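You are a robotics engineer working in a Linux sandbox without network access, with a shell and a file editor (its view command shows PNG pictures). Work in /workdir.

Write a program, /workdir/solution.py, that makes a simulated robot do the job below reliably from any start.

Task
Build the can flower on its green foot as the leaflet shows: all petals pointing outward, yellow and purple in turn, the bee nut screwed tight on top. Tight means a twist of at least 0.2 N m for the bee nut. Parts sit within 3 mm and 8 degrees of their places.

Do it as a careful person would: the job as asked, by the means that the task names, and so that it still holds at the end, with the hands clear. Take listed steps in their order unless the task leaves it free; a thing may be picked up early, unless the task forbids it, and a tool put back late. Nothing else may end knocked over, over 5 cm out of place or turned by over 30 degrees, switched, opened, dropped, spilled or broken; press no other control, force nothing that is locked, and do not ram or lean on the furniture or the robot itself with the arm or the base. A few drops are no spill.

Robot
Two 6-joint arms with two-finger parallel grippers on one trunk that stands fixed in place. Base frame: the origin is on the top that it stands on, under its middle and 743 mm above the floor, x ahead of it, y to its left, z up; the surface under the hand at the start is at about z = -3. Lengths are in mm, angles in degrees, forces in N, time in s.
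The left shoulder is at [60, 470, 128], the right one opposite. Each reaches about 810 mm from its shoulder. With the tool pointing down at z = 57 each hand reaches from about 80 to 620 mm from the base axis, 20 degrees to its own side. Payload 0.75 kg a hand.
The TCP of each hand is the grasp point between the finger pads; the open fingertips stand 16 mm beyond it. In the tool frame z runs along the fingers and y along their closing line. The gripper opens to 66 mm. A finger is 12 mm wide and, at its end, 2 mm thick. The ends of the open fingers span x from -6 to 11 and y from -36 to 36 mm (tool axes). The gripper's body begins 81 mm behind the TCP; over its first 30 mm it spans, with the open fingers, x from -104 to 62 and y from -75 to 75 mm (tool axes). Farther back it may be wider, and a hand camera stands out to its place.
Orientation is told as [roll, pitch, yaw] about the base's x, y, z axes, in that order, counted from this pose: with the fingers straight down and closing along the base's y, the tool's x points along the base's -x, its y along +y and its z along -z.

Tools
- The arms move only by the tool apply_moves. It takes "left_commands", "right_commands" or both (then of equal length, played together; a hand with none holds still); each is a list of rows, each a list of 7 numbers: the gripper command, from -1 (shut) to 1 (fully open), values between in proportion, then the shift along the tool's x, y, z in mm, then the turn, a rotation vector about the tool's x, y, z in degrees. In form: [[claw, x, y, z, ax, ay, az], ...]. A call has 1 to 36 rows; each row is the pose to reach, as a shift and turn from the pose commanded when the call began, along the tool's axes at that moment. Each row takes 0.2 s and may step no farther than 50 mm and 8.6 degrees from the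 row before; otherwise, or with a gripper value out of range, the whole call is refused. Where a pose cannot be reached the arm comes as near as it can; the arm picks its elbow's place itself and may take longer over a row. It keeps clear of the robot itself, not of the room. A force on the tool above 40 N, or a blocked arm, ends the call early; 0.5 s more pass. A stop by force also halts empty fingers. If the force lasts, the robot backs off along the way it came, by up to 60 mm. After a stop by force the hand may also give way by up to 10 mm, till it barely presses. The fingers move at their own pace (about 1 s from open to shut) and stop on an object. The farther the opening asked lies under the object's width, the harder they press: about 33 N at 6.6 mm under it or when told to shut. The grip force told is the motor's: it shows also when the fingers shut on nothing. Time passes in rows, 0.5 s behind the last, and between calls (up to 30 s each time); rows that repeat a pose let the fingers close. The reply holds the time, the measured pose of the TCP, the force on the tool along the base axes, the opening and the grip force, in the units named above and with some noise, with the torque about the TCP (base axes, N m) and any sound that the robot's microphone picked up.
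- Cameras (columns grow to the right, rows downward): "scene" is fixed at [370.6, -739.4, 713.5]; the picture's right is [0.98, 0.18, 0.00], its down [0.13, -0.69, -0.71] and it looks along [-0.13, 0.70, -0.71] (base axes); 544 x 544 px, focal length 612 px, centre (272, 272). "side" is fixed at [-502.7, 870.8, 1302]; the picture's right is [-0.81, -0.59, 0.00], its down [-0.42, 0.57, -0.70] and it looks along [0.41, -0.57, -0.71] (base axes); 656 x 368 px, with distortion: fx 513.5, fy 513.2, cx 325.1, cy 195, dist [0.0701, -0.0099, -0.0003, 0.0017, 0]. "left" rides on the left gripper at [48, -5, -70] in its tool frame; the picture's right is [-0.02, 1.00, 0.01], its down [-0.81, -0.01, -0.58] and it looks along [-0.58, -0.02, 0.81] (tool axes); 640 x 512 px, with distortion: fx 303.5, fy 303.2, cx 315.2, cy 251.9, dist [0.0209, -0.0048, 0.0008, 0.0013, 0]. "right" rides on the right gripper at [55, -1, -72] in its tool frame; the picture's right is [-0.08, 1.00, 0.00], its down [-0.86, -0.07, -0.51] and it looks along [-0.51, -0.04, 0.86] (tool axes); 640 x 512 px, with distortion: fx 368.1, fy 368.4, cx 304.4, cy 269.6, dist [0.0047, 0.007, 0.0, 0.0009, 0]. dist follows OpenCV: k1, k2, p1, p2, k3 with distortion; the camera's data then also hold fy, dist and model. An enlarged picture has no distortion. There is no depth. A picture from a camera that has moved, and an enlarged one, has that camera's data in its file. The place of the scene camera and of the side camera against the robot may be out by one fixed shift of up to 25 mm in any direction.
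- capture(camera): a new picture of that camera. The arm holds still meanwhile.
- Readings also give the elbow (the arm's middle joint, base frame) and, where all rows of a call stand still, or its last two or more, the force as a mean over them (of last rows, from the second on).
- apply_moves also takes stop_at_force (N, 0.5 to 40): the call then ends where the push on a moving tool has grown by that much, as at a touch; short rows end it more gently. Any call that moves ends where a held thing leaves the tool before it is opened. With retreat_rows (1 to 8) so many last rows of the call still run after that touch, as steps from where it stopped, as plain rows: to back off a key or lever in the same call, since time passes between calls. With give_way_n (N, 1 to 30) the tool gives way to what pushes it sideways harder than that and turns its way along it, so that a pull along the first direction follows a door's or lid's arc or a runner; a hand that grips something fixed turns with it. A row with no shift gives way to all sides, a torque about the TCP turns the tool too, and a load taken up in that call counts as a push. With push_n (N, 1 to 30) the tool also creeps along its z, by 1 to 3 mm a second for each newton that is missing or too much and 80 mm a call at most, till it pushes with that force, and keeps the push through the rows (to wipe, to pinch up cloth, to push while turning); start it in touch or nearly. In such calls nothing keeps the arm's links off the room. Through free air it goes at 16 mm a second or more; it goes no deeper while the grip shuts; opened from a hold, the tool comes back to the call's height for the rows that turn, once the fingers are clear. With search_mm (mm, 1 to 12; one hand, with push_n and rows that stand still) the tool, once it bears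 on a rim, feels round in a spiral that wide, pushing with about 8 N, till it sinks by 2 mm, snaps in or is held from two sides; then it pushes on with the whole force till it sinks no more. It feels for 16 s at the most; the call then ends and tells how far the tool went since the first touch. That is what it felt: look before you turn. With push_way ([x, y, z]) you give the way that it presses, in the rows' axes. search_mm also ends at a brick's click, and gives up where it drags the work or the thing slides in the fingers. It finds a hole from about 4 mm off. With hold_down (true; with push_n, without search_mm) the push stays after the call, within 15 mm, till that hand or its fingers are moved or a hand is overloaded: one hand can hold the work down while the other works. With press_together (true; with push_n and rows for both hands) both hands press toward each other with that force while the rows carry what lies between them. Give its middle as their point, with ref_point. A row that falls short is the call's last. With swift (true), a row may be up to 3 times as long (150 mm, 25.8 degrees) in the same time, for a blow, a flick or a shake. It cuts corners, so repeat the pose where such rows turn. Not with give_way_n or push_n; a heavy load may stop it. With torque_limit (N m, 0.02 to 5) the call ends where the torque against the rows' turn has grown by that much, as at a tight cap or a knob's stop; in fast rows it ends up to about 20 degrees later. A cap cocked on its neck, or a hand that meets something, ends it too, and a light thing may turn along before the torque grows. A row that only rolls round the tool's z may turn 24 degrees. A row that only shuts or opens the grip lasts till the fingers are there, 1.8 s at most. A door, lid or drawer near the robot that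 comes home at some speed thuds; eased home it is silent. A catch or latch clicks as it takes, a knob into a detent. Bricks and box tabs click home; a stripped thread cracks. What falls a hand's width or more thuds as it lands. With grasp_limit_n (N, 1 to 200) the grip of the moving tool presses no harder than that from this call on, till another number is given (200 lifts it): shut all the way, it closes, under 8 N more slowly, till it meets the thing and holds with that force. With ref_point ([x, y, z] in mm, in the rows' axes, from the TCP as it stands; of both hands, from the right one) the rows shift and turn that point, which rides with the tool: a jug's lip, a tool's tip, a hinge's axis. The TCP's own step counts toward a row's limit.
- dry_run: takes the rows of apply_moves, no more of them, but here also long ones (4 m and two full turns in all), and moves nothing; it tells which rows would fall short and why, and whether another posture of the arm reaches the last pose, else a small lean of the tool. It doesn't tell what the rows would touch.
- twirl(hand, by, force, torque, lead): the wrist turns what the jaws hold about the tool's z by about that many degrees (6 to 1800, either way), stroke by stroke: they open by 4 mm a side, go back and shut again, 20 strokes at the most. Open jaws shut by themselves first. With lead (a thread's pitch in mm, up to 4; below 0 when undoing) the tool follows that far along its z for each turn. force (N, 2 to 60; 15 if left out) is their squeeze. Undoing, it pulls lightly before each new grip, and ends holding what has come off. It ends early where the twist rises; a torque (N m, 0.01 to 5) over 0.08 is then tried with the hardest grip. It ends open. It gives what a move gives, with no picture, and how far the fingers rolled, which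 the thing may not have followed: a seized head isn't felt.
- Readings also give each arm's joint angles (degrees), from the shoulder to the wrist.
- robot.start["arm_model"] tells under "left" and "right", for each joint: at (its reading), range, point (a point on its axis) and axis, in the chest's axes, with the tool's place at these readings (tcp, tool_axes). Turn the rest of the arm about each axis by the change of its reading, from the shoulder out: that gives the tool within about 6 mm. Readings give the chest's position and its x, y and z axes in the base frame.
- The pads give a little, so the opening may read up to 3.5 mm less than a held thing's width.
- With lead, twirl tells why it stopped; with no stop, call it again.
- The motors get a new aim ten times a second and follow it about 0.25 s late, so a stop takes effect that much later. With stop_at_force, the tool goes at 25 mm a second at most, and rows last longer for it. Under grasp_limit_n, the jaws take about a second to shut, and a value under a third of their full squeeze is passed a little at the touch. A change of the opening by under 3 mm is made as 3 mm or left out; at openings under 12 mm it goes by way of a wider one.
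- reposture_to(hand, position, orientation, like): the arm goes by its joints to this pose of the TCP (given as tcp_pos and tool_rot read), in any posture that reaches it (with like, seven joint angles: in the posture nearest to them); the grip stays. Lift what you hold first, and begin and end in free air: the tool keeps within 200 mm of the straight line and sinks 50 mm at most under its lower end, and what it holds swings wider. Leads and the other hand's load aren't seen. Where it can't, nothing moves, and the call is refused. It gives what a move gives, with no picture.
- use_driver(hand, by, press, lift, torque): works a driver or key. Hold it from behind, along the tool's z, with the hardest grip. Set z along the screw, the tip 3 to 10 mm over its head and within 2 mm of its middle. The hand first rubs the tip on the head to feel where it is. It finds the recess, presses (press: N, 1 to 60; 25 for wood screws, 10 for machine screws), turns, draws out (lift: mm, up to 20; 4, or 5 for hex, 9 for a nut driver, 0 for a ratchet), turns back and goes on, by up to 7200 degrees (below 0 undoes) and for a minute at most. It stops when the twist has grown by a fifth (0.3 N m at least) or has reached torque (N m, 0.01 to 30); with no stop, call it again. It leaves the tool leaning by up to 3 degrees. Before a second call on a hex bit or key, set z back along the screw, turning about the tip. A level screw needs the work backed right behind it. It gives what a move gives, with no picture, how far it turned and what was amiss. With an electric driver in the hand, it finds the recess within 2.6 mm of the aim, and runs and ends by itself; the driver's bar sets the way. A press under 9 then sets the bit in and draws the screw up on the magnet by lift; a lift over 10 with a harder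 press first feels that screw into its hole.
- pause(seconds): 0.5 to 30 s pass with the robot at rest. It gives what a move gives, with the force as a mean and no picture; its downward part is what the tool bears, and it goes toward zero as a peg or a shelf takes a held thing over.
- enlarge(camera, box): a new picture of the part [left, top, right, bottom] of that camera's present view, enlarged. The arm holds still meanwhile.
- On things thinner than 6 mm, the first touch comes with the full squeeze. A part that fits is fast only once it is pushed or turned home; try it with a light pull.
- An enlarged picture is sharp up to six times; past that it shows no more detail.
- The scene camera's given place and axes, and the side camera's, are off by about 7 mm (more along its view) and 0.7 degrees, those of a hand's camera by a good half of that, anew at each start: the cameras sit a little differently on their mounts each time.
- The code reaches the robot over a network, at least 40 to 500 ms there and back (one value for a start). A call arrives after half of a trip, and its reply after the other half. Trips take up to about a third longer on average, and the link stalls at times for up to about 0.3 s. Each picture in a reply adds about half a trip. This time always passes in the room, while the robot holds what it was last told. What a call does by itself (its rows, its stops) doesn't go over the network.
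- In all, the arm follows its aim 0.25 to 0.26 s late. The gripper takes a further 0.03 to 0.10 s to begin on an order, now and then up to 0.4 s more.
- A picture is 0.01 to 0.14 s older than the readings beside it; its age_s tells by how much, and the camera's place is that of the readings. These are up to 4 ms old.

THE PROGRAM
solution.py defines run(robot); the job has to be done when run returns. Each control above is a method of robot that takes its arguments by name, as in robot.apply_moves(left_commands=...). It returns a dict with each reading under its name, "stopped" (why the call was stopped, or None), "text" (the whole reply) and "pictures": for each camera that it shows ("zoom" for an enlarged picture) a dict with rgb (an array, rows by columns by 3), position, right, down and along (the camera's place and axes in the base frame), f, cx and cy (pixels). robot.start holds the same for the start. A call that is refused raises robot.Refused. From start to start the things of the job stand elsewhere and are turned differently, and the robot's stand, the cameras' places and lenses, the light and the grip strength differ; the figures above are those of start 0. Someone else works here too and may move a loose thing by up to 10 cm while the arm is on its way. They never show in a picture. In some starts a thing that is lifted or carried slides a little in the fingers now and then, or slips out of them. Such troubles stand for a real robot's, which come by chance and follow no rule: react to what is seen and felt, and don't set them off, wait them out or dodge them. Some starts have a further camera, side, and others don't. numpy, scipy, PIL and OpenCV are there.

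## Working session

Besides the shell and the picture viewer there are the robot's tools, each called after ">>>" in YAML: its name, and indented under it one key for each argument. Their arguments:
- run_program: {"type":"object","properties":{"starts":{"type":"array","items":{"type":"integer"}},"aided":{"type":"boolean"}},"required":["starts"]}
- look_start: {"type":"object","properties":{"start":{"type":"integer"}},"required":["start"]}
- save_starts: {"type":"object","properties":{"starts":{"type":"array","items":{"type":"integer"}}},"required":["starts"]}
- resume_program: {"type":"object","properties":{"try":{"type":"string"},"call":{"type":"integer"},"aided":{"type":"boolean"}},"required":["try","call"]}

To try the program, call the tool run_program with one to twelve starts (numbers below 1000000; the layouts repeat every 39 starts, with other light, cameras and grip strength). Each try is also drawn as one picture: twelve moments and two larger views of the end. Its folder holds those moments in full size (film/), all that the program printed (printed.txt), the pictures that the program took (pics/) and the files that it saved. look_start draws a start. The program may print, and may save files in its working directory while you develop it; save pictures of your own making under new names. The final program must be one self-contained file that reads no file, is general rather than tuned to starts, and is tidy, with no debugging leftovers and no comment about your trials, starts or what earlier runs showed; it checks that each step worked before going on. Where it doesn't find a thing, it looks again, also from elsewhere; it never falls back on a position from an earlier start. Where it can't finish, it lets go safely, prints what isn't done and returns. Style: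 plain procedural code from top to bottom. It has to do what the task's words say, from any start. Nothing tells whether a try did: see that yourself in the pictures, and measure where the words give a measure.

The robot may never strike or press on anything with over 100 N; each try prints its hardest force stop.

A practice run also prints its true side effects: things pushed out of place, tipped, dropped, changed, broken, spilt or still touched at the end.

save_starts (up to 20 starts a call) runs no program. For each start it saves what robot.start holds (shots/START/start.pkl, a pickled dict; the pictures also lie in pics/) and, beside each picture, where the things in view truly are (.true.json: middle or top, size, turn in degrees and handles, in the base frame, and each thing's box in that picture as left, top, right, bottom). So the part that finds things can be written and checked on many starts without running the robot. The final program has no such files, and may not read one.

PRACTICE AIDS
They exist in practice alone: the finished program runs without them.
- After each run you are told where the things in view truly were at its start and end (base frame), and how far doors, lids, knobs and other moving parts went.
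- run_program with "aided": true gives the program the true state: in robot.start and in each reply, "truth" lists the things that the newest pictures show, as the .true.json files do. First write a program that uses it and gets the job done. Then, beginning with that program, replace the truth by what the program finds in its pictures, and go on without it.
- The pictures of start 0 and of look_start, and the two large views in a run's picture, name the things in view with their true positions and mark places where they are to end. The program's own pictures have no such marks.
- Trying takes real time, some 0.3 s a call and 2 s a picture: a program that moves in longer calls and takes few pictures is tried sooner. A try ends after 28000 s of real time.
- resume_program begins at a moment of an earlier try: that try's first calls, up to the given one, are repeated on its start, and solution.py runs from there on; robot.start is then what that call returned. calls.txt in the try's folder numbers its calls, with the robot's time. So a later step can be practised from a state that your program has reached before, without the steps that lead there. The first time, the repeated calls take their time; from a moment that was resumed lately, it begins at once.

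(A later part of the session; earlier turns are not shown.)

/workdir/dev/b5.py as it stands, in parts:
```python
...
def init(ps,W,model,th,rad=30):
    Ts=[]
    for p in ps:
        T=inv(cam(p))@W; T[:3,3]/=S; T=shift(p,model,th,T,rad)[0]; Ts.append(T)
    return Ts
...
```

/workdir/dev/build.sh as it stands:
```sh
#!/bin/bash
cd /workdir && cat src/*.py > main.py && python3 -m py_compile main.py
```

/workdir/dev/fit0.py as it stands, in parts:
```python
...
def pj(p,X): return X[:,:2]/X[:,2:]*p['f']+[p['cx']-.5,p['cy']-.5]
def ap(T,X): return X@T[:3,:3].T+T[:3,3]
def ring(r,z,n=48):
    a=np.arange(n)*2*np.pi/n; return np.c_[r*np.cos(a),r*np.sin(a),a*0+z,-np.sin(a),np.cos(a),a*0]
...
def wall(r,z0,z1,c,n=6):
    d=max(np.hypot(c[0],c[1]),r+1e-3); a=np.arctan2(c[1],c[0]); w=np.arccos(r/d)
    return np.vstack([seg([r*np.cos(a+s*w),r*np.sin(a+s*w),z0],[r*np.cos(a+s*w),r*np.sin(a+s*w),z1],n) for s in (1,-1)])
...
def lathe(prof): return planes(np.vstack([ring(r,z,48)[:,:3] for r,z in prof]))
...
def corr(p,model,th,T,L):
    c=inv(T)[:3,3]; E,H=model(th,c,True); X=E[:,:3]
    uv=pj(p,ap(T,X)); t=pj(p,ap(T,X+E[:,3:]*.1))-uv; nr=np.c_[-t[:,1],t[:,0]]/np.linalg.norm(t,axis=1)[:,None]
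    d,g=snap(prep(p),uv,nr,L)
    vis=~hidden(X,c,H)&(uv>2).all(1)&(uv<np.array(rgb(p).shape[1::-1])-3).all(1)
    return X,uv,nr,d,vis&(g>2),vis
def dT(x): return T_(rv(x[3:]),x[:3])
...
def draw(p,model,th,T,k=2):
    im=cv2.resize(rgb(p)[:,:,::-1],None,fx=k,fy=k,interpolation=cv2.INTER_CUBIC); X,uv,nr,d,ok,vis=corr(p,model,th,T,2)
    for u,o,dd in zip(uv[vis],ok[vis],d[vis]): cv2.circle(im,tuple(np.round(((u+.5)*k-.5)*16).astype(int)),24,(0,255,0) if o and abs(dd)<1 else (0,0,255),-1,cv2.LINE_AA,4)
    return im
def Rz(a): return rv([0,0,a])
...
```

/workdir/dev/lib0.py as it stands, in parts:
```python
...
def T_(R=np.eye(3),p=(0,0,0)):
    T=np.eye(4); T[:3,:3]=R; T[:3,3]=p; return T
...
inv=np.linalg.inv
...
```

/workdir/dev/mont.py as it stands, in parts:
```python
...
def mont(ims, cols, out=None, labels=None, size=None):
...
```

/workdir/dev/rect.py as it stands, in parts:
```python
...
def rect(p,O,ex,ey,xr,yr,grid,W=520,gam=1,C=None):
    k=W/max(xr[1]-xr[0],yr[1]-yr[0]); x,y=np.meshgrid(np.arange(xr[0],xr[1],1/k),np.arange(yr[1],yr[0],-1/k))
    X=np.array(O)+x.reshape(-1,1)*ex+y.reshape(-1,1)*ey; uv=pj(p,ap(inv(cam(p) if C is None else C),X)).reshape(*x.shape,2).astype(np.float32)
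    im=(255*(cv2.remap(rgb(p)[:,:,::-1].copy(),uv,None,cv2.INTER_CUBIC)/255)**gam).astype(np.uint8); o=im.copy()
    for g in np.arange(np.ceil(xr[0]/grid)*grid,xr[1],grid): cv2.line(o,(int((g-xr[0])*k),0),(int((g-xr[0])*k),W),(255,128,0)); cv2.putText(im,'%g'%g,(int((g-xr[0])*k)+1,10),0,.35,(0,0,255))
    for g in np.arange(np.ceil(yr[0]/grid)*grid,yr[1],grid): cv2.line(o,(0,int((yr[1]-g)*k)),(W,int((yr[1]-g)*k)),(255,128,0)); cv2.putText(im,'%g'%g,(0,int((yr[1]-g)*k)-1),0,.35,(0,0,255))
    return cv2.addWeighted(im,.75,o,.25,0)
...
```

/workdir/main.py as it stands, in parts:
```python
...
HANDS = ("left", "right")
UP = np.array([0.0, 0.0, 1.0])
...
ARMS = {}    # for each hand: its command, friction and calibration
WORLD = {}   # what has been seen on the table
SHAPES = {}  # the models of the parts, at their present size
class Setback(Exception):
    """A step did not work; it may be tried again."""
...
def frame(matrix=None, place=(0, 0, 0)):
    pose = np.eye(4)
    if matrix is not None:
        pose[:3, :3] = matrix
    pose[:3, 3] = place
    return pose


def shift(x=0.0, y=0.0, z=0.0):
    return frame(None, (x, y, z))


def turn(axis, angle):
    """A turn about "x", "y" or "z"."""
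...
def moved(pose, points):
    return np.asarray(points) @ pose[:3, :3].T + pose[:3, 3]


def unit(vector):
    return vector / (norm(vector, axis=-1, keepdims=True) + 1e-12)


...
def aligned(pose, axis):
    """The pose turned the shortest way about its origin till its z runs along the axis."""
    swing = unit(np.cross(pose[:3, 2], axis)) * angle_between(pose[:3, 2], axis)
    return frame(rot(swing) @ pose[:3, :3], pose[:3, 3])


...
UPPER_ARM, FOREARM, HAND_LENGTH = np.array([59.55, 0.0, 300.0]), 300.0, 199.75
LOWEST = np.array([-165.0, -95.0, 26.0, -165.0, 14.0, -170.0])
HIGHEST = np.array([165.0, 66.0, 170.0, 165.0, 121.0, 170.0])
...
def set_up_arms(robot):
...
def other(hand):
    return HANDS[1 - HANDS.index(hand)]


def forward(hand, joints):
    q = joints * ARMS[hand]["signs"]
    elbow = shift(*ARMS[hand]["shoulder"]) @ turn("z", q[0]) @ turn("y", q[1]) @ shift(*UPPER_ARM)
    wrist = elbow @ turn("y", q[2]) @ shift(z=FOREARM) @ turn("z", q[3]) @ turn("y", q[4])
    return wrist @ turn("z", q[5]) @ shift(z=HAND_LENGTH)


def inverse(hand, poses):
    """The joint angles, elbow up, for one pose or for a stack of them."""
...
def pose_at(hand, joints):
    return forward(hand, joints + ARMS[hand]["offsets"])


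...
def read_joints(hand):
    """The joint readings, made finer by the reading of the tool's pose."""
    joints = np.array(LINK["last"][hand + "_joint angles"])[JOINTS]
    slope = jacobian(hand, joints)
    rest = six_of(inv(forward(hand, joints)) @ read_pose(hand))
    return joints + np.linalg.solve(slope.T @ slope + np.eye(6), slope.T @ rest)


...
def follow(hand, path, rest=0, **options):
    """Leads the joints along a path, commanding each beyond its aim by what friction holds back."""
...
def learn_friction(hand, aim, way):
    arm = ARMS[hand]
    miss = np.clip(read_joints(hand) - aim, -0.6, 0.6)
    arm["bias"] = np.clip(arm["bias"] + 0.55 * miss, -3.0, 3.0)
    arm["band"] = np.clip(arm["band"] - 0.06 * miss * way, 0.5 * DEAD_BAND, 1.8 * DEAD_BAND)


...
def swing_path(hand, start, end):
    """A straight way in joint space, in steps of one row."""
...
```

View /workdir/view/a.png

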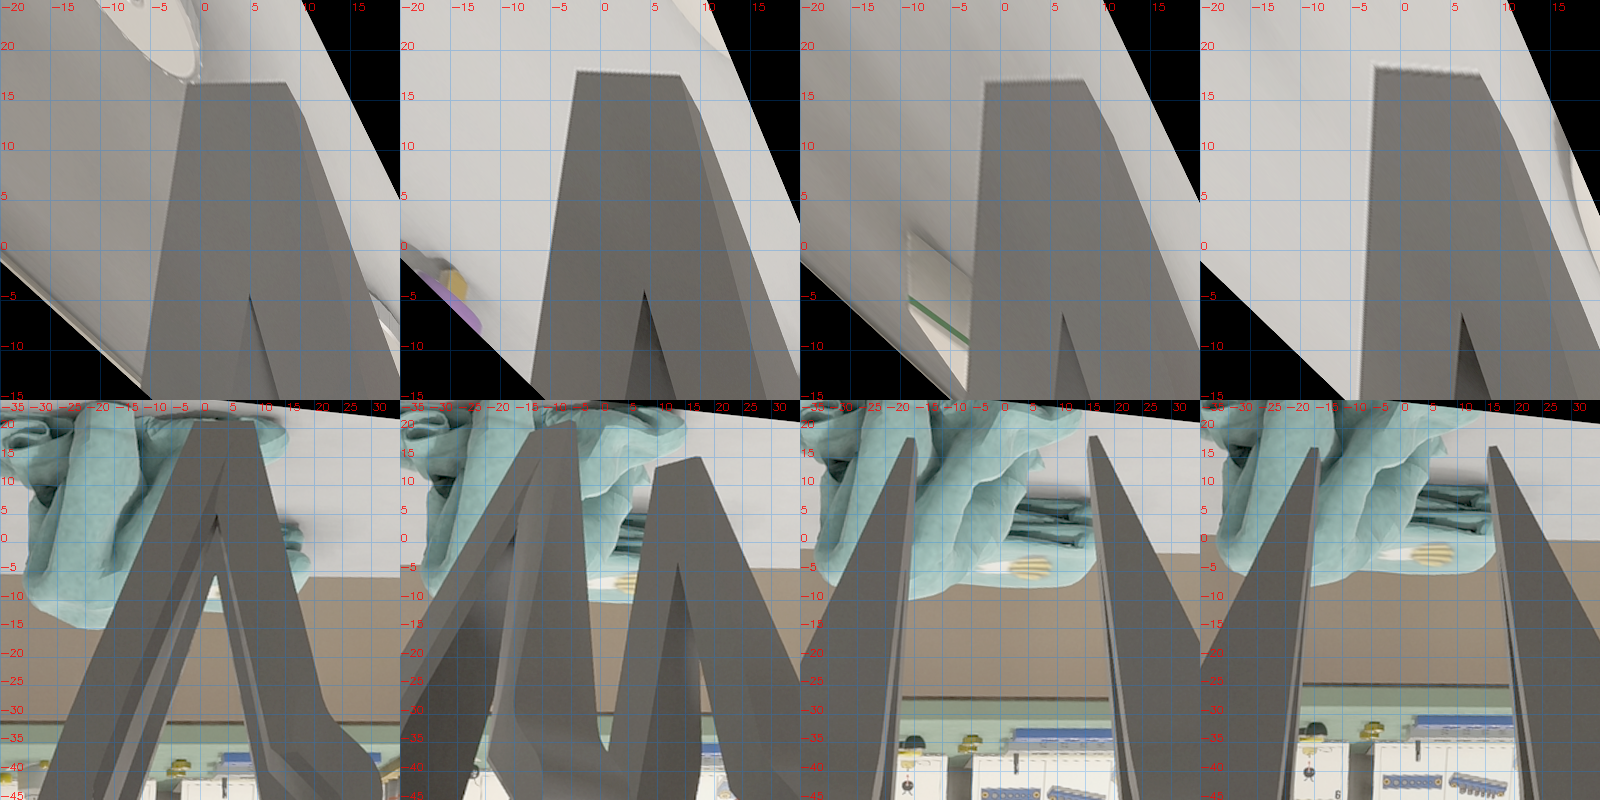

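```bash
cd /workdir/dev
export OMP_NUM_THREADS=1 && cat > b9.py <<'EOF'
from b5 import *
import fit0
def bead(t,c,hull):
    d=M.unit(c[:2]); sil=ring(t['R'],t['H']-t['c'],48); sil=sil[(sil[:,:2]@d<0)]
    E=[ring(t['rt'],t['H'],48),sil,ring(t['R'],t['b'],48),wall(t['R'],t['b'],t['H']-t['c'],c,10)]
    if t['ri']: E+=[ring(t['ri'],t['H'],24),ring(t['rh'],t['H']-t['ch'],24)]
    return np.vstack(E),[lathe([(t['R'],t['b']),(t['R'],t['H']-max(t['c'],2))])] if hull else None
import b5; b5.bead=bead
def fitW(ps,model,th,W,free,Ls=(14,10,7,5,4,3,3,2,2)):
    Ts=init(ps,W,model,th); th=dict(th)
    for L in Ls:
        A=np.eye(len(free))*3*L; B=np.zeros(len(free)); ok_=[]
        for i,p in enumerate(ps):
          for it in range(2):
            T=Ts[i]; c=inv(T)[:3,3]; X,uv,nr,d,ok,vis=corr(p,model,th,T,L)
            Jp=np.stack([((pj(p,ap(T@dT(e*.01),X))-uv)*nr).sum(1)/.01 for e in np.eye(6)],1); w=(ok/(1+(d/L*2)**2))[:,None]; Jp*=w; f=(ok&(abs(d)<1)).sum()/vis.sum(); d=d*w[:,0]
            N=Jp.T@Jp+np.diag([1,1,1,1e6,1e6,1]); Ts[i]=T@dT(np.linalg.solve(N,Jp.T@d))
          ok_.append(round(f,2)); Js=np.stack([((pj(p,ap(T,model({**th,k:th[k]+.001},c,False)[0][:,:3]))-uv)*nr).sum(1)/.001 for k in free],1)*w
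          Js-=Jp@np.linalg.solve(N,Jp.T@Js); A+=Js.T@Js; B+=Js.T@d
        for k,x in zip(free,np.linalg.solve(A,B)): th[k]=round(float(th[k]+x),2)
    print(th,np.array(ok_),np.array([(cam(p)@T_(T[:3,:3],T[:3,3]*S))[2,3] for p,T in zip(ps,Ts)])); return draw(ps[1],model,th,Ts[1])
ims=[]
for ps,X,th in ((Z11[17:22],[195,-39.9,-2],dict(R=9,H=22,rt=7.4,c=2.6,b=2.6,ri=4.43,rh=3.3,ch=1.2)),(Z12[0:4],[233,446,-2],dict(R=10,H=14,rt=9.2,c=1.3,b=1.3,ri=4.43,rh=3.3,ch=1.2)),(Z12[14:17],[499.3,373.7,-3],dict(R=14,H=12,rt=12,c=3,b=3,ri=4.43,rh=3.3,ch=1.2))):
    ims.append(fitW(ps,bead,th,T_(p=X),['rt','c','b','ri','rh','ch']))
th=dict(R=8,H=12,rt=7.5,c=.8,b=.8,ri=4.43,rh=3.3,ch=1.2,a=6,x0=6.5,z0=6,L=54,**{'w%d'%i:w for i,w in enumerate([2,4,6.3,8.2,9.7,10.9,11.6,11.85,11.7,11,9.8,8.2,6,3.3])})
ims.append(fitW(Z11[42:49],leaves,th,T_(Rz(2),[339.2,382.2,-3]),[k for k in th if k not in('H','ri','rh','ch','w0','L','c')],(10,7,7,5,5,4,3,3,2,2)))
ims.append(fitW(Z12[31:35],bead,dict(R=13.2,H=11,rt=12.2,c=1,b=1,ri=0),T_(p=[304.8,150.5,-1.5]),['rt','H','R']))
def foot(t,c,hull):
    d=M.unit(c[:2]); sil=ring(t['r1'],t['h'],96); sil=sil[(sil[:,:2]@d<-10)]
    return np.vstack([ring(50,t['b'],96),sil,ring(t['rs'],t['zs'],40),ring(t['r'],t['zs'],12),wall(t['r'],0,160,c,30),wall(50,1,10,c,4)]),[lathe([(50,t['b']),(50,10)]),lathe([(t['r'],10),(t['r'],150)])] if hull else None
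ims.append(fitW([Z12[i] for i in (18,19,21,22,24,25,27,28)]+Z11[35:42],foot,dict(b=1,r1=49,h=12,rs=10.5,zs=18,r=3),T_(p=[387,241.5,-2]),['b','r1','h','rs','zs','r']))
mont(ims,3,'../view/a.png',size=533)
EOF
python3 b9.py
```

```text
{'R': 9, 'H': 22, 'rt': 7.61, 'c': 2.55, 'b': 1.98, 'ri': 4.52, 'rh': 3.49, 'ch': 1.04} [0.53 0.52 0.45 0.43 0.61] [-3.1  -3.31 -2.22 -1.7  -3.19]
{'R': 10, 'H': 14, 'rt': 9.4, 'c': 1.23, 'b': 2.61, 'ri': 4.49, 'rh': 3.44, 'ch': 0.41} [0.66 0.94 0.8  0.8 ] [-2.06 -2.29 -2.19 -2.11]
{'R': 14, 'H': 12, 'rt': 11.97, 'c': 2.16, 'b': 1.96, 'ri': 3.88, 'rh': 3.41, 'ch': -0.01} [0.7  0.65 0.75] [-4.26 -3.37 -3.6 ]
{'R': 7.91, 'H': 12, 'rt': 7.7, 'c': 0.8, 'b': 0.89, 'ri': 4.43, 'rh': 3.3, 'ch': 1.2, 'a': 10.12, 'x0': 6.82, 'z0': 1.66, 'L': 54, 'w0': 2, 'w1': 4.76, 'w2': 6.47, 'w3': 8.14, 'w4': 9.54, 'w5': 10.67, 'w6': 11.48, 'w7': 11.9, 'w8': 11.91, 'w9': 11.45, 'w10': 10.48, 'w11': 8.99, 'w12': 6.95, 'w13': 4.29} [0.95 0.87 0.86 0.84 0.82 0.82 0.85] [-2.55 -2.67 -2.43 -1.63 -0.55 -1.98 -1.21]
{'R': 12.93, 'H': 11.98, 'rt': 12.58, 'c': 1, 'b': 1, 'ri': 0} [0.63 0.59 0.56 0.71] [-1.19 -0.11 -0.79 -1.17]
{'b': 0.55, 'r1': 49.64, 'h': 11.67, 'rs': 11.0, 'zs': 18.52, 'r': 2.89} [0.69 0.72 0.69 0.77 0.8  0.85 0.85 0.93 0.58 0.74 0.82 0.88 0.89 0.85 0.87] [-3.8  -4.64 -2.75 -2.85 -4.77 -5.29 -4.09 -4.34 -3.44 -2.8  -4.92 -4.34 -4.27 -3.94 -3.61]
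```

View /workdir/view/a.png

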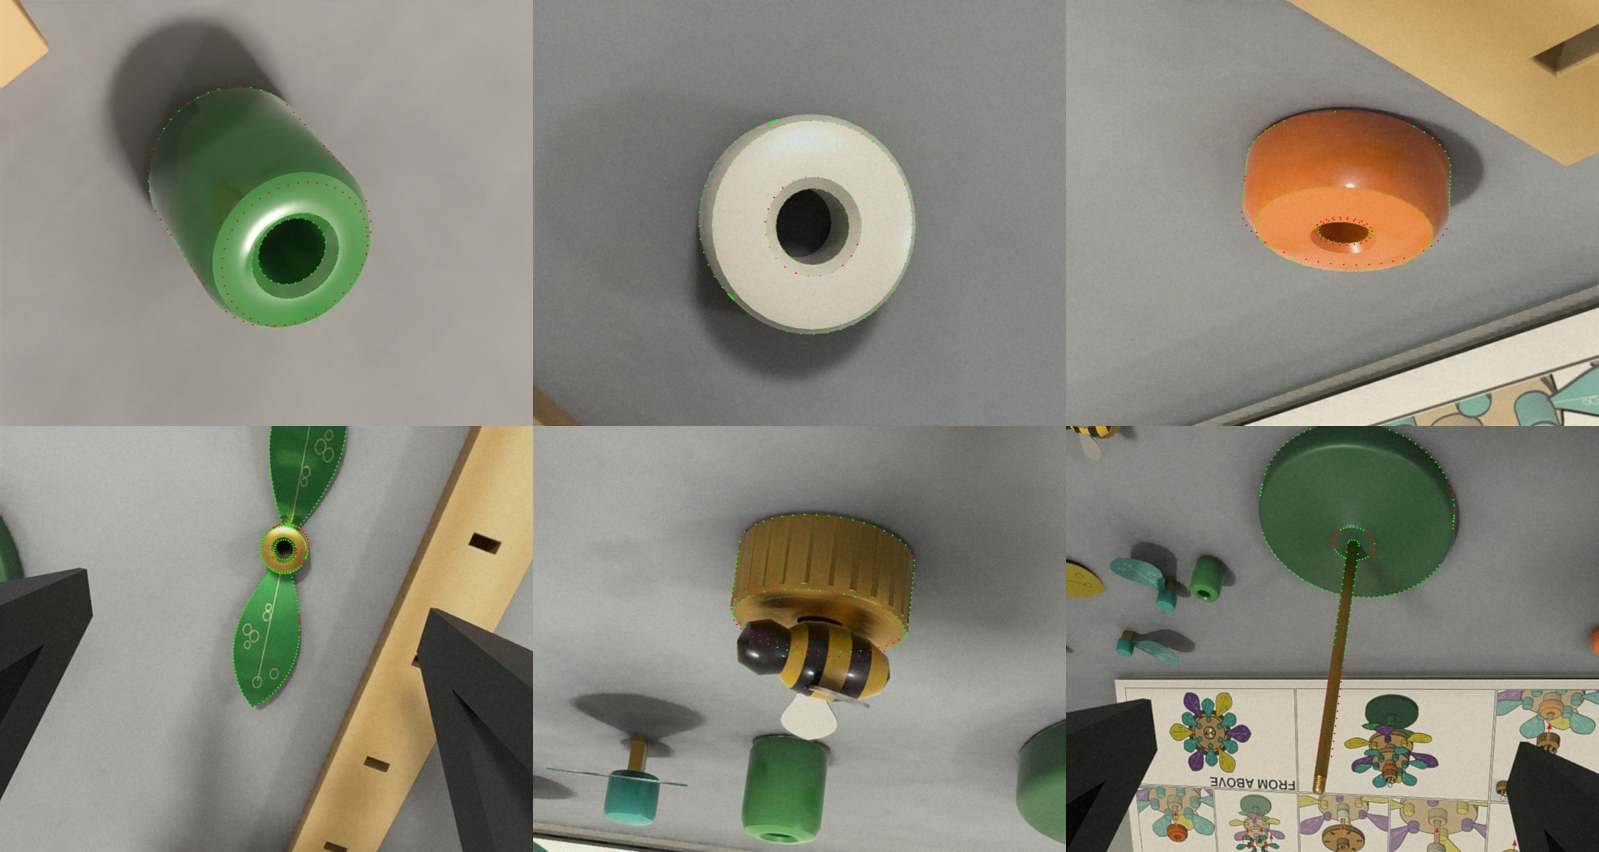

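```bash
cd /workdir/dev && export OMP_NUM_THREADS=1 && python3 - <<'EOF'
s=open('b9.py').read().split('ims=[]')[0].replace("ring(t['ri'],t['H'],24),","").replace("sil[(sil[:,:2]@d<0)]","sil[abs(sil[:,:2]@d+1)<2]")
exec(s)
ims=[]
for ps,X,th in ((Z11[17:22],[195,-39.9,-2],dict(R=9,H=22,rt=7.5,c=2,b=2,ri=4.43,rh=3.4,ch=1.1)),(Z11[17:22],[195,-39.9,-1],dict(R=9,H=22,rt=7.,c=2,b=2,ri=4.43,rh=3.4,ch=1.1)),(Z12[0:4],[233,446,-2],dict(R=10,H=14,rt=9.4,c=.6,b=.6,ri=4.43,rh=3.4,ch=1.1)),(Z12[14:17],[499.3,373.7,-3],dict(R=14,H=12,rt=12,c=2,b=2,ri=4.43,rh=3.4,ch=1.1))):
    ims.append(fitW(ps,bead,th,T_(p=X),['rt','b','rh','ch','R'],(7,5,4,3,3,2,2,2))[150:850,300:1000])
mont(ims,4,'../view/a.png',size=400)
EOF
```

```text
{'R': 8.98, 'H': 22, 'rt': 7.6, 'c': 2, 'b': 2.35, 'ri': 4.43, 'rh': 3.47, 'ch': 0.96} [0.59 0.54 0.4  0.43 0.51] [-2.34 -2.8  -1.91 -2.79 -2.13]
{'R': 8.87, 'H': 22, 'rt': 7.13, 'c': 2, 'b': 2.05, 'ri': 4.43, 'rh': 3.44, 'ch': 0.94} [0.34 0.31 0.34 0.31 0.51] [-0.09 -1.19 -1.55 -1.07 -1.18]
{'R': 9.53, 'H': 14, 'rt': 8.99, 'c': 0.6, 'b': 1.38, 'ri': 4.43, 'rh': 3.35, 'ch': 0.5} [0.19 0.16 0.15 0.13] [-3.11 -4.29 -3.78 -3.58]
{'R': 14.0, 'H': 12, 'rt': 12.06, 'c': 2, 'b': 1.57, 'ri': 4.43, 'rh': 3.43, 'ch': -0.03} [0.73 0.72 0.81] [-3.6  -2.93 -1.95]
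```

View /workdir/view/a.png

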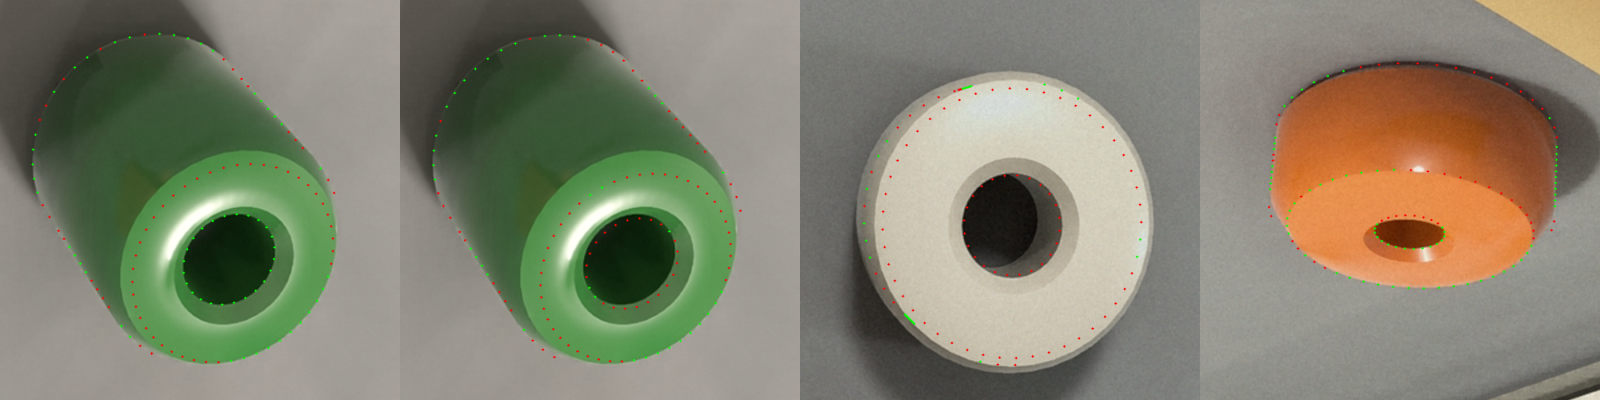

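```bash
cd /workdir/dev && export OMP_NUM_THREADS=1 && python3 - <<'EOF'
from b5 import *
ims=[]
for p,X in ((Z11[17],[195.02,-39.54,19]),(Z11[19],[195.02,-39.54,19]),(Z12[0],[233.15,445.57,11.76]),(Z12[15],[497.93,374.75,9.58])):
    v=cam(p)[:3,3]-X; e=M.unit(v*[1,1,0]); print(np.hypot(*v[:2])/v[2],np.linalg.norm(v))
    ims.append(rect(p,X,e*S,np.cross([0,0,1],e)*S,(-13,27),(-15,15),2,W=780,gam=.7))
mont(ims,2,'../view/a.png')
EOF
```

```text
0.6546119721008207 146.67348661156745
1.421172260674139 161.71181443417774
0.8570158553857761 159.83906042782945
1.8516061830725146 204.41438689854692
```

View /workdir/view/a.png

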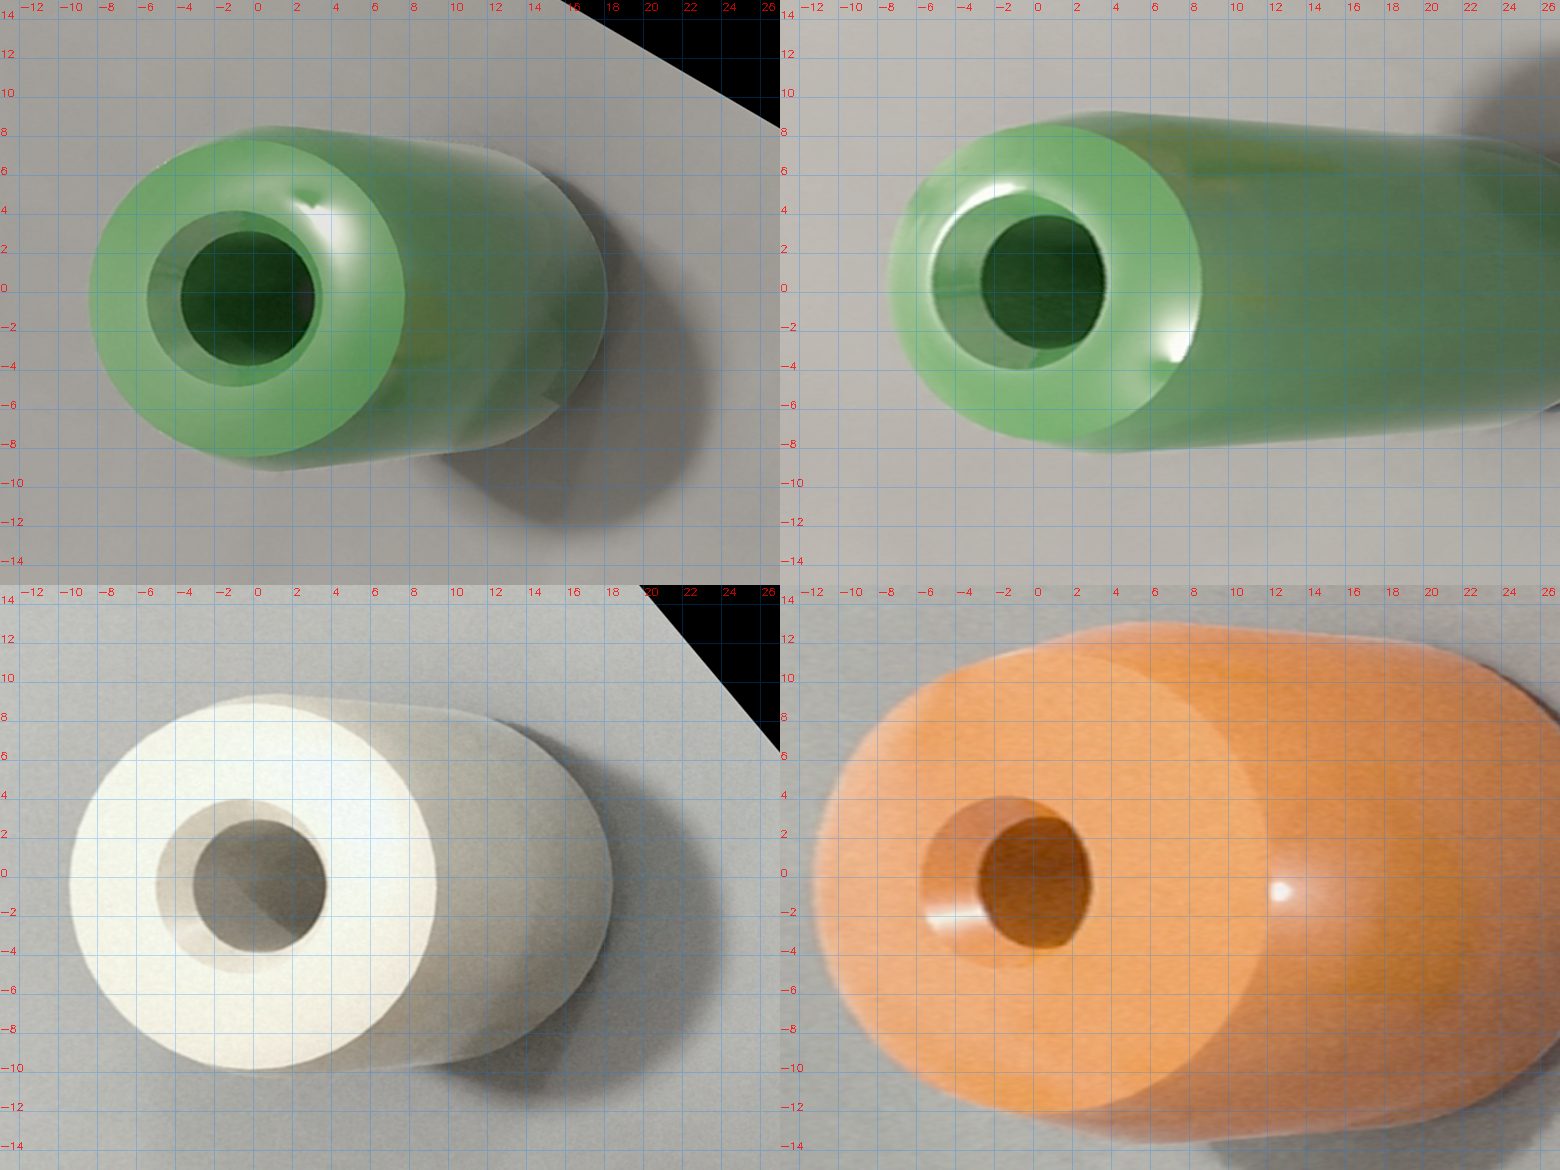

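```bash
cd /workdir && cat > src/20_shapes.py <<'EOF'
# ---------------------------------------------------------------- the parts' shapes
# A piece is a convex solid with sampled edges. An edge sample holds its point, its direction, the normals of
# the faces on its two sides, and whether it shows also inside the outline.

STACK = ["bead", "leaves", "bead", "large disc", "spacer", "small disc", "dome", "bee"]
PETAL_OF = {"large disc": "large petal", "small disc": "small petal"}
KIT = {("foot", "green"): 1, ("bead", "green"): 2, ("leaves", "green"): 1, ("large disc", "wood"): 1,
       ("large petal", "purple"): 3, ("large petal", "yellow"): 3, ("spacer", "white"): 1,
       ("small disc", "wood"): 1, ("small petal", "teal"): 6, ("dome", "orange"): 1, ("bee", "brass"): 1}
LARGE_BLADE = [2.2, 3.4, 5.5, 7.7, 10.1, 12.5, 14.75, 16.7, 18.05, 18.7, 18.2, 16.6, 13.4, 8.5, 0]
SMALL_BLADE = [2.2, 3.1, 4.6, 6.3, 8.15, 10.0, 11.7, 13.2, 14.3, 14.7, 14.35, 13.0, 10.55, 6.7, 0]
LEAF_BLADE = [3.0, 4.75, 6.5, 8.15, 9.55, 10.7, 11.5, 11.9, 11.9, 11.45, 10.5, 9.0, 6.95, 4.3, 0]


def circle(radius, height, count, start=0.0):
    angles = np.radians(start) + np.arange(count) * 2 * np.pi / count
    return np.c_[radius * np.cos(angles), radius * np.sin(angles), np.full(count, float(height))]


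def between(a, b, spacing):
    count = max(1, int(round(norm(np.subtract(b, a)) / spacing)))
    return np.add(a, np.outer((np.arange(count) + 0.5) / count, np.subtract(b, a)))


def edge_samples(points, ways, first, second, sharp):
    columns = [np.broadcast_to(column, points.shape) for column in (points, ways, first, second)]
    return np.c_[np.hstack(columns), np.full(len(points), float(sharp))]


def turned_piece(profile, sharp=(), painted=True):
    """A round piece, from (radius, height) pairs that run up its outside and then inward."""
    profile = np.array(profile, float)
    normals = unit(np.diff(profile, axis=0)[:, ::-1] * [1, -1])
    edges, skin = [], []
    for i in range(1, len(profile) - 1):
        count = int(np.clip(5 * profile[i, 0], 20, 110))
        edges.append(edge_samples(circle(*profile[i], count), circle(1, 0, count, 90), circle(*normals[i - 1], count),
                                  circle(*normals[i], count), i in sharp))
    for low, high, normal in zip(profile, profile[1:], normals):
        for radius, height in between(low, high, 3.0):
            count = int(2 * radius) + 3
            skin.append(np.c_[circle(radius, height, count), circle(*normal, count)])
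        if high[1] - low[1] > 1.4:
            for spot in between(low, high, max(1.1, norm(high - low) / 45)):
                edges.append(edge_samples(circle(*spot, 48), circle(*unit(high - low), 48), circle(*normal, 48, -3.75),
                                          circle(*normal, 48, 3.75), False))
    corners = np.vstack([circle(radius, height, 14) for radius, height in profile])
    return dict(edges=np.vstack(edges), skin=np.vstack(skin), corners=corners, painted=painted)


def blade_piece(pose, length, widths):
    side = np.c_[np.linspace(0, length, len(widths)), widths, np.zeros(len(widths))]
    rim = moved(pose, np.vstack([side, side[-2::-1] * [1, -1, 1]]))
    edges = [edge_samples(between(a, b, 1.6), unit(b - a), pose[:3, 2], -pose[:3, 2], True)
             for a, b in zip(rim, rim[1:])]
    face = np.vstack([np.linspace(spot, spot * [1, -1, 1], int(spot[1] / 1.6) + 1) for spot in side])
    skin = np.c_[moved(pose, face), np.tile(pose[:3, 2], (len(face), 1))]
    return dict(edges=np.vstack(edges), skin=skin, corners=np.vstack([rim, rim - 0.3 * pose[:3, 2]]), painted=True)


def tab_piece():
    quarters = np.array([[1, 1, 1], [-1, 1, 1], [-1, -1, 1], [1, -1, 1]])
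    top, knee, tip = quarters * [4, 1.5, 0], quarters * [4, 1.5, -7.7], quarters * [2.8, 0.3, -9.7]
    walls, slopes = circle(1, 0, 4, 90), circle(0.86, -0.51, 4, 90)
    edges, skin = [], []
    for i in range(4):
        j = (i + 1) % 4
        for a, b, first, second in ((top[j], knee[j], walls[i], walls[j]), (knee[j], tip[j], slopes[i], slopes[j]),
                                    (knee[i], knee[j], walls[i], slopes[i]), (tip[i], tip[j], slopes[i], -UP)):
            edges.append(edge_samples(between(a, b, 1.1), unit(b - a), first, second, False))
        skin.append(np.c_[np.vstack([between(top[i], knee[i], 3), tip[i]]), np.tile(walls[i], (4, 1))])
    return dict(edges=np.vstack(edges), skin=np.vstack(skin), corners=np.vstack([top, knee, tip]), painted=False)


def plate_piece(radius):
    piece = turned_piece([(4.5, 0), (radius - 0.6, 0), (radius, 0.55), (radius, 9.4), (radius - 0.6, 10), (10, 10)])
    for angle in range(0, 360, 60):
        slot = moved(turn("z", angle) @ shift(radius - 8, 0, 10),
                     [[-4.23, -1.73, 0], [4.23, -1.73, 0], [4.23, 1.73, 0], [-4.23, 1.73, 0]])
        sides = [edge_samples(between(a, b, 1.2), unit(b - a), UP, UP, True) for a, b in zip(slot, slot[[1, 2, 3, 0]])]
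        piece["edges"] = np.vstack([piece["edges"], *sides])
    return piece


def bead_piece(radius, height, foot, crown):
    """A bored piece. Foot and crown give the rounding of an end: its ring's radius and depth, and its height."""
    profile = [(3.45, 2), (3.45, 1.05), (4.5, 0), (foot[0], foot[1]), (radius, foot[2]), (radius, height - crown[2]),
               (crown[0], height - crown[1]), (4.5, height), (3.45, height - 1.05), (3.45, height - 2)]
    return turned_piece(profile, sharp=(1, 2, 3, 6, 7, 8))


def design():
    """The pieces of each kind of part at full size."""
    knob = turned_piece([(0, 0), (5.55, 0), (5.88, 0.4), (5.88, 9.5), (5.55, 10), (0, 10)], sharp=(4,))
    root = shift(4, 0, 1.5) @ turn("y", -14)
    leaf = shift(6.8, 0, 1.65) @ turn("y", -10.1)
    hub = turned_piece([(10.5, 10), (10, 10), (10, 21), (9, 22), (4.45, 22), (3.45, 20.95), (3.45, 20)], (1, 3, 4, 5))
    figure = turned_piece([(0, 12.5), (10, 14), (11.5, 18), (11.5, 26), (0, 27)], painted=False)
    return {
        "foot": [turned_piece([(49, 0), (50, 0.55), (50, 10.8), (49.4, 11.9), (11, 18.4), (0, 18.4)]),
                 turned_piece([(3.5, 18.4), (2.92, 18.4), (2.92, 151), (1.9, 152.6), (0, 152.6)], (1,), False)],
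        "bead": [bead_piece(9, 22, (8.1, 0.9, 3), (8.1, 0.9, 3))],
        "spacer": [bead_piece(10, 14, (9.4, 0.6, 2), (9.4, 0.6, 2))],
        "dome": [bead_piece(14, 12, (13.2, 0, 0.8), (12, 0.95, 3.4))],
        "leaves": [dict(bead_piece(7.95, 12, (7.6, 0.3, 0.9), (7.6, 0.3, 0.9)), painted=False),
                   blade_piece(leaf, 54, LEAF_BLADE), blade_piece(turn("z", 180) @ leaf, 54, LEAF_BLADE)],
        "large disc": [plate_piece(42), hub],
        "small disc": [plate_piece(36), hub],
        "large petal": [knob, tab_piece(), blade_piece(root, 60, LARGE_BLADE)],
        "small petal": [knob, tab_piece(), blade_piece(root, 42, SMALL_BLADE)],
        "bee": [turned_piece([(3, 0), (12.5, 0), (13, 1), (13, 11), (12.55, 12), (0, 12)], sharp=(4,)),
                dict(figure, edges=np.zeros((0, 13)))]}


def planes_of(corners):
    return np.unique(ConvexHull(corners).equations.round(4), axis=0)


def resting(corners, down):
    """The pose of a solid that lies on that face of its hull which looks most nearly this way."""
    planes = planes_of(corners)
    normal = planes[np.argmax(planes[:, :3] @ unit(np.array(down, float))), :3]
    pose = inv(aligned(np.eye(4), -normal)) if normal[2] < 0.999 else turn("x", 180)
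    return shift(z=-moved(pose, corners)[:, 2].min()) @ pose


def build_shapes(scale):
    WORLD["scale"] = scale
    for kind, pieces in design().items():
        corners = [piece["corners"] * scale for piece in pieces]
        hull = np.vstack(corners)
        shape = dict(corners=corners, planes=[planes_of(points) for points in corners], height=hull[:, 2].max(),
                     middle=(hull.min(0) + hull.max(0)) / 2, hull=hull[ConvexHull(hull).vertices])
        shape["radius"] = norm(hull - shape["middle"], axis=1).max()
        for name in ("edges", "skin"):
            shape[name] = np.vstack([piece[name] for piece in pieces])
            shape[name][:, :3] *= scale
            shape[name + " piece"] = np.repeat(range(len(pieces)), [len(piece[name]) for piece in pieces])
        shape["painted"] = np.array([piece["painted"] for piece in pieces])[shape["skin piece"]]
        shape["period"] = 360 if "petal" in kind else 60 if "disc" in kind else 180 if kind == "leaves" else 0
        shape["rests"] = {name: shift(z=-moved(pose, hull)[:, 2].min()) @ pose for name, pose in leanings(kind).items()}
        SHAPES[kind] = shape


def leanings(kind):
    """The ways in which a part can lie on the table."""
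    upright, over = np.eye(4), turn("x", 180)
    if "petal" in kind:
        rise, flop = (17.0, -6.0) if kind == "large petal" else (16.0, -2.5)
        return {"upright": turn("y", 22.6) if kind == "large petal" else upright, "over": turn("y", flop) @ over,
                "left side": turn("y", -rise) @ turn("x", -90), "right side": turn("y", -rise) @ turn("x", 90)}
    if "disc" in kind:
        return {"upright": upright, "over": turn("x", 160 if kind == "large disc" else 156)}
    lying = {"bead": ["side"], "spacer": ["side"], "dome": ["side", "over"], "bee": ["side"], "leaves": ["over"]}
    return {"upright": upright, **{name: over if name == "over" else turn("x", 90) for name in lying.get(kind, [])}}


EOF
python3 - <<'EOF'
import re
s=open('/workdir/src/20_shapes.py').read()
a=s.index('def resting'); b=s.index('def build_shapes')
open('/workdir/src/20_shapes.py','w').write(s[:a]+s[b:])
EOF
cat > src/30_space.py <<'EOF'
# ---------------------------------------------------------------- free space

FINGERTIP = np.array([2.5, 0.0, 16.5])
PARKED = np.array([-8.0, -28.0, 104.0, 0.0, 95.0, 0.0])
FAR = 30.0


def finger_section(back):
    """Half the width, the inner face's setback and the thickness of a finger, this far behind its tip."""
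    return min(5 + 0.36 * back, 29), 0.07 * back, min(2 + 0.42 * back, 24)


def hand_balls(hand, gap):
    """Balls (x, y, z, radius) that fill the hand, in its tool frame."""
    balls = []
    for back, side in itertools.product((1.2, 4, 7.5, 12.5, 19.5, 28.5, 40, 56, 76), (-1, 1)):
        half, setback, thickness = finger_section(back)
        for x in np.linspace(-1, 1, 3) * (half - thickness / 2):
            balls.append([FINGERTIP[0] + x, side * (gap / 2 + setback + thickness / 2), FINGERTIP[2] - back,
                          thickness / 2 + 0.03 * back])
    balls += [[x, y, -93, 21] for x in (-16, 12) for y in np.linspace(-62, 62, 6)]
    balls += [[*ARMS[hand]["mount"][:3, 3] - [0, 0, 9], 19], [35, 0, -102, 22], [-90, 0, -117, 44], [-52, 0, -120, 30]]
    return np.array(balls + [[-8, 0, z, 42] for z in (-128, -165, -200)])


def load_balls(kind, grasp):
    """Balls on a part that is held with this grasp, in the tool frame."""
    skin = SHAPES[kind]["skin"][:, :3]
    _, sparse = np.unique(np.round(skin / 9), axis=0, return_index=True)
    return np.c_[moved(inv(grasp), skin[sparse]), np.full(len(sparse), 5.0)]


def arm_balls(hand, poses, gap, extra=None):
    """The middles (pose, ball, 3) and the radii of the balls that fill the hand and the forearm."""
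    balls = hand_balls(hand, gap) if extra is None else np.vstack([hand_balls(hand, gap), extra])
    middles = np.einsum("kij,nj->kni", poses[:, :3, :3], balls[:, :3]) + poses[:, None, :3, 3]
    joints = inverse(hand, poses) * ARMS[hand]["signs"]
    elbow = Rotation.from_euler("ZY", joints[:, :2], degrees=True).apply(UPPER_ARM) + ARMS[hand]["shoulder"]
    wrist = poses[:, :3, 3] - HAND_LENGTH * poses[:, :3, 2]
    forearm = wrist[:, None] + np.linspace(0.2, 1, 5)[:, None] * (elbow - wrist)[:, None]
    return np.hstack([middles, forearm]), np.r_[balls[:, 3], np.full(5, 42.0)]


def robot_cloud():
    """Points on the robot's post and on the bases of its arms."""
    rings = [circle(55 if z < 95 else 28, z, 32) for z in range(5, 600, 12)]
    for hand in HANDS:
        under = ARMS[hand]["shoulder"] * [1, 1, 0]
        rings += [circle(80 if z < 90 else 62, z, 44) + under for z in range(5, 175, 12)]
    return np.vstack(rings)


def part_cloud(part):
    return moved(part["pose"], SHAPES[part["kind"]]["skin"][:, :3])


def obstacles(*left_out):
    """A search tree of points on all that stands on the table, but for some parts."""
    clouds = [part_cloud(part) for part in WORLD["parts"]
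              if part["state"] in ("loose", "built") and not any(part is out for out in left_out)]
    return cKDTree(np.vstack([WORLD["fixed"], *clouds]), balanced_tree=False)


def clearances(hand, poses, gap, tree, extra=None, far=FAR):
    """For each tool pose, the least distance from the arm to the table and to the obstacles."""
    middles, radii = arm_balls(hand, np.asarray(poses), gap, extra)
    room = middles[..., 2] - WORLD["table"] - radii
    for group in (radii < 8, (radii >= 8) & (radii < 25), radii >= 25):
        distances = tree.query(middles[:, group], distance_upper_bound=radii[group].max() + far)[0]
        room[:, group] = np.minimum(room[:, group], distances - radii[group])
    return np.minimum(room.min(1), far)


def route_room(hand, stops, tree):
    """How much more room a route has than it needs; it needs less near its ends."""
    path = [stops[0]]
    for a, b in zip(stops, stops[1:]):
        path += list(np.linspace(a, b, 2 + int(np.abs((b - a) * [1, 1, 1, 0.5, 0.5, 0.3]).max() / 1.8))[1:])
    poses = np.array([pose_at(hand, joints) for joints in path])
    load = ARMS[hand]["load"]
    room = clearances(hand, poses, ARMS[hand]["gap"], tree, load_balls(load["kind"], load["grasp"]) if load else None)
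    needs = [min(room[end], 8) - 3 + 0.15 * norm(poses[:, :3, 3] - poses[end, :3, 3], axis=1) for end in (0, -1)]
    return (room - np.minimum(np.minimum(*needs), 18)).min()


def raised(joints, rise, fold=0):
    return np.clip(joints + [0, -rise - fold, fold, 0, 0, 0], LOWEST, HIGHEST) if rise or fold else joints


def travel(hand, goal, rest=2):
    """Swings the arm to these joint readings, over or round what is in the way."""
    if goal is not PARKED and np.abs(read_joints(other(hand)) - PARKED)[:3].max() > 8:
        travel(other(hand), PARKED, rest=0)
    start, tree = read_joints(hand), obstacles()
    routes = [[start, goal]] + [[start, raised((start + goal) / 2, rise), goal] for rise in (4, 9, 15)]
    rises = sorted(itertools.product((0, 6, 13, 22), (0, 6, 13, 22), (0, 25)), key=sum)[1:]
    routes += [[start, raised(start, up, fold), raised(goal, down, fold), goal] for up, down, fold in rises]
    routes += [[start, raised(start, up), raised(start, 24, 25), raised(goal, 24, 25), raised(goal, down), goal]
               for up, down in itertools.product((8, 20), repeat=2)]
    route = next((route for route in routes if route_room(hand, route, tree) >= 0), None)
    if route is None:
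        route = max(routes, key=lambda route: route_room(hand, route, tree))
        if route_room(hand, route, tree) < -8:
            raise Setback("there is no free way")
    path = [joints for a, b in zip(route, route[1:]) if a is not b for joints in swing_path(hand, a, b)]
    _, way = follow(hand, path, rest, swift=True)
    if rest > 1:
        learn_friction(hand, goal, way)


EOF
dev/build.sh && cd dev && export OMP_NUM_THREADS=1 && cat > c1.py <<'EOF'
import sys,pickle; sys.path.insert(0,'..')
from main import *
np.set_printoptions(precision=1,suppress=True,linewidth=200)
class Rb: start=pickle.load(open('../shots/1/start.pkl','rb'))
set_up_arms(Rb); build_shapes(1); WORLD.update(table=-4,parts=[],fixed=robot_cloud()); h='left'
for k,s in SHAPES.items(): print(k,len(s['edges']),len(s['skin']),[len(p) for p in s['planes']],{n:round(r[2,3],1) for n,r in s['rests'].items()})
a=np.radians(35); ARMS[h]['mount']=frame(np.array([[0,1,0],[-np.cos(a),0,-np.sin(a)],[-np.sin(a),0,np.cos(a)]]).T,[50,0,-70])
rng=np.random.default_rng(0); Q=5*np.round(rng.uniform([-40,-50,35,-45,30,-160],[95,35,135,45,116,160],(60000,6))/5)
P=np.array([forward(h,q) for q in Q]); C=P@ARMS[h]['mount']; m,r=arm_balls(h,P,66)
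ok=(C[:,2,2]<-.82)&(C[:,2,3]<420)&((m[...,2]-r).min(1)>195)&((m[...,0]+r).max(1)<530)&((np.hypot(m[...,0],m[...,1])-r).min(1)>90)
Q,C=Q[ok],C[ok]; print(len(Q))
G=np.array([[x,y,0] for x in range(-20,720,30) for y in range(-150,720,30) if 115<np.hypot(x-60,y-470)<720 and np.hypot(x,y)>65 and (x>130 or y<400)])
X=np.einsum('kni,kij->knj',G[None]-C[:,None,:3,3],C[:,:3,:3]); u,v=X[...,0]/X[...,2],X[...,1]/X[...,2]; d=norm(X,axis=2); ci=C[:,None,2,3]/d
vis=(abs(u)<.74)&(abs(v)<.58)&((v<-.22)|(abs(u)<.2+.3*(v+.2)))&(ci>.66)&(d<520)
W=np.where((G[:,0]>600)|(G[:,1]<-30),.3,1); sel=[]
def gain(c): return ((1-.33**c)*W).sum(-1)
def div(s): 
    A=np.c_[Q[s][:,3]/25,Q[s][:,4]/25,np.cos(np.radians(Q[s][:,5]))*1.5,np.sin(np.radians(Q[s][:,5]))*1.5,Q[s][:,2]/25]; return np.log(np.linalg.det(np.cov(A.T)+.1*np.eye(5))) if len(s)>1 else 0
for it in range(40):
    if len(sel)==8: sel.pop(0)
    c=vis[sel].sum(0); g=gain(c+vis); top=np.argsort(-g)[:400]; sel.append(max(top,key=lambda i:g[i]+4*div(sel+[i])))
c=vis[sel].sum(0); print([(c[W==1]>=k).mean() for k in(1,2,3)],[(c[W<1]>=k).mean() for k in(1,2,3)])
cost=lambda a,b:np.abs((a-b)*[1,1,1,.4,.4,.3]).max()
best=min(itertools.permutations(sel),key=lambda s:sum(cost(a,b) for a,b in zip([PARKED,*Q[list(s)]],[*Q[list(s)],PARKED])))
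for i in best: print(Q[i].astype(int).tolist(),C[i,:3,3],C[i,:3,2])
print(forward(h,PARKED)[:3,3],G[(c==0)&(W==1)][:,:2].tolist())
EOF
python3 c1.py
```

```text
foot 4813 1756 [58, 30] {'upright': np.float64(0.0)}
bead 1166 213 [72] {'upright': np.float64(0.0), 'side': np.float64(8.8)}
spacer 758 217 [72] {'upright': np.float64(0.0), 'side': np.float64(9.7)}
dome 830 307 [58] {'upright': np.float64(0.0), 'side': np.float64(13.6), 'over': np.float64(12.0)}
leaves 822 324 [72, 29, 29] {'upright': np.float64(0.0), 'over': np.float64(12.0)}
large disc 1611 1741 [44, 30] {'upright': np.float64(0.0), 'over': np.float64(23.7)}
small disc 1611 1368 [44, 30] {'upright': np.float64(0.0), 'over': np.float64(23.7)}
large petal 656 231 [44, 10, 21] {'upright': np.float64(10.0), 'over': np.float64(10.5), 'left side': np.float64(6.4), 'right side': np.float64(6.4)}
small petal 628 209 [44, 10, 21] {'upright': np.float64(9.7), 'over': np.float64(10.2), 'left side': np.float64(6.2), 'right side': np.float64(6.2)}
bee 686 453 [44, 56] {'upright': np.float64(0.0), 'side': np.float64(12.7)}
2770
[np.float64(0.9954648526077098), np.float64(0.8866213151927438), np.float64(0.3922902494331066)] [np.float64(0.8092105263157895), np.float64(0.32894736842105265), np.float64(0.05921052631578947)]
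[-25, -40, 120, 35, 115, 45] [164.  421.6 370.3] [ 0.3 -0.1 -1. ]
[15, -40, 120, -30, 65, -155] [324.4 469.1 391.3] [ 0.1  0.3 -1. ]
[75, -40, 130, -5, 35, -160] [153.5 198.9 361.8] [-0.  -0.4 -0.9]
[60, -15, 95, -25, 110, -85] [264.6 307.7 390.1] [-0.2 -0.  -1. ]
[65, 10, 65, -30, 80, -150] [340.   63.  419.1] [ 0.1  0.2 -1. ]
[20, -5, 90, -40, 95, -65] [387.2 475.  387.2] [ 0.3  0.  -1. ]
[45, 30, 35, 25, 105, 130] [360.   41.  388.6] [-0.   0.2 -1. ]
[30, -10, 105, 10, 40, 120] [393.  215.6 342. ] [ 0.5  0.1 -0.9]
[291.8 502.6 296.1] [[310, 690], [520, 180]]
```

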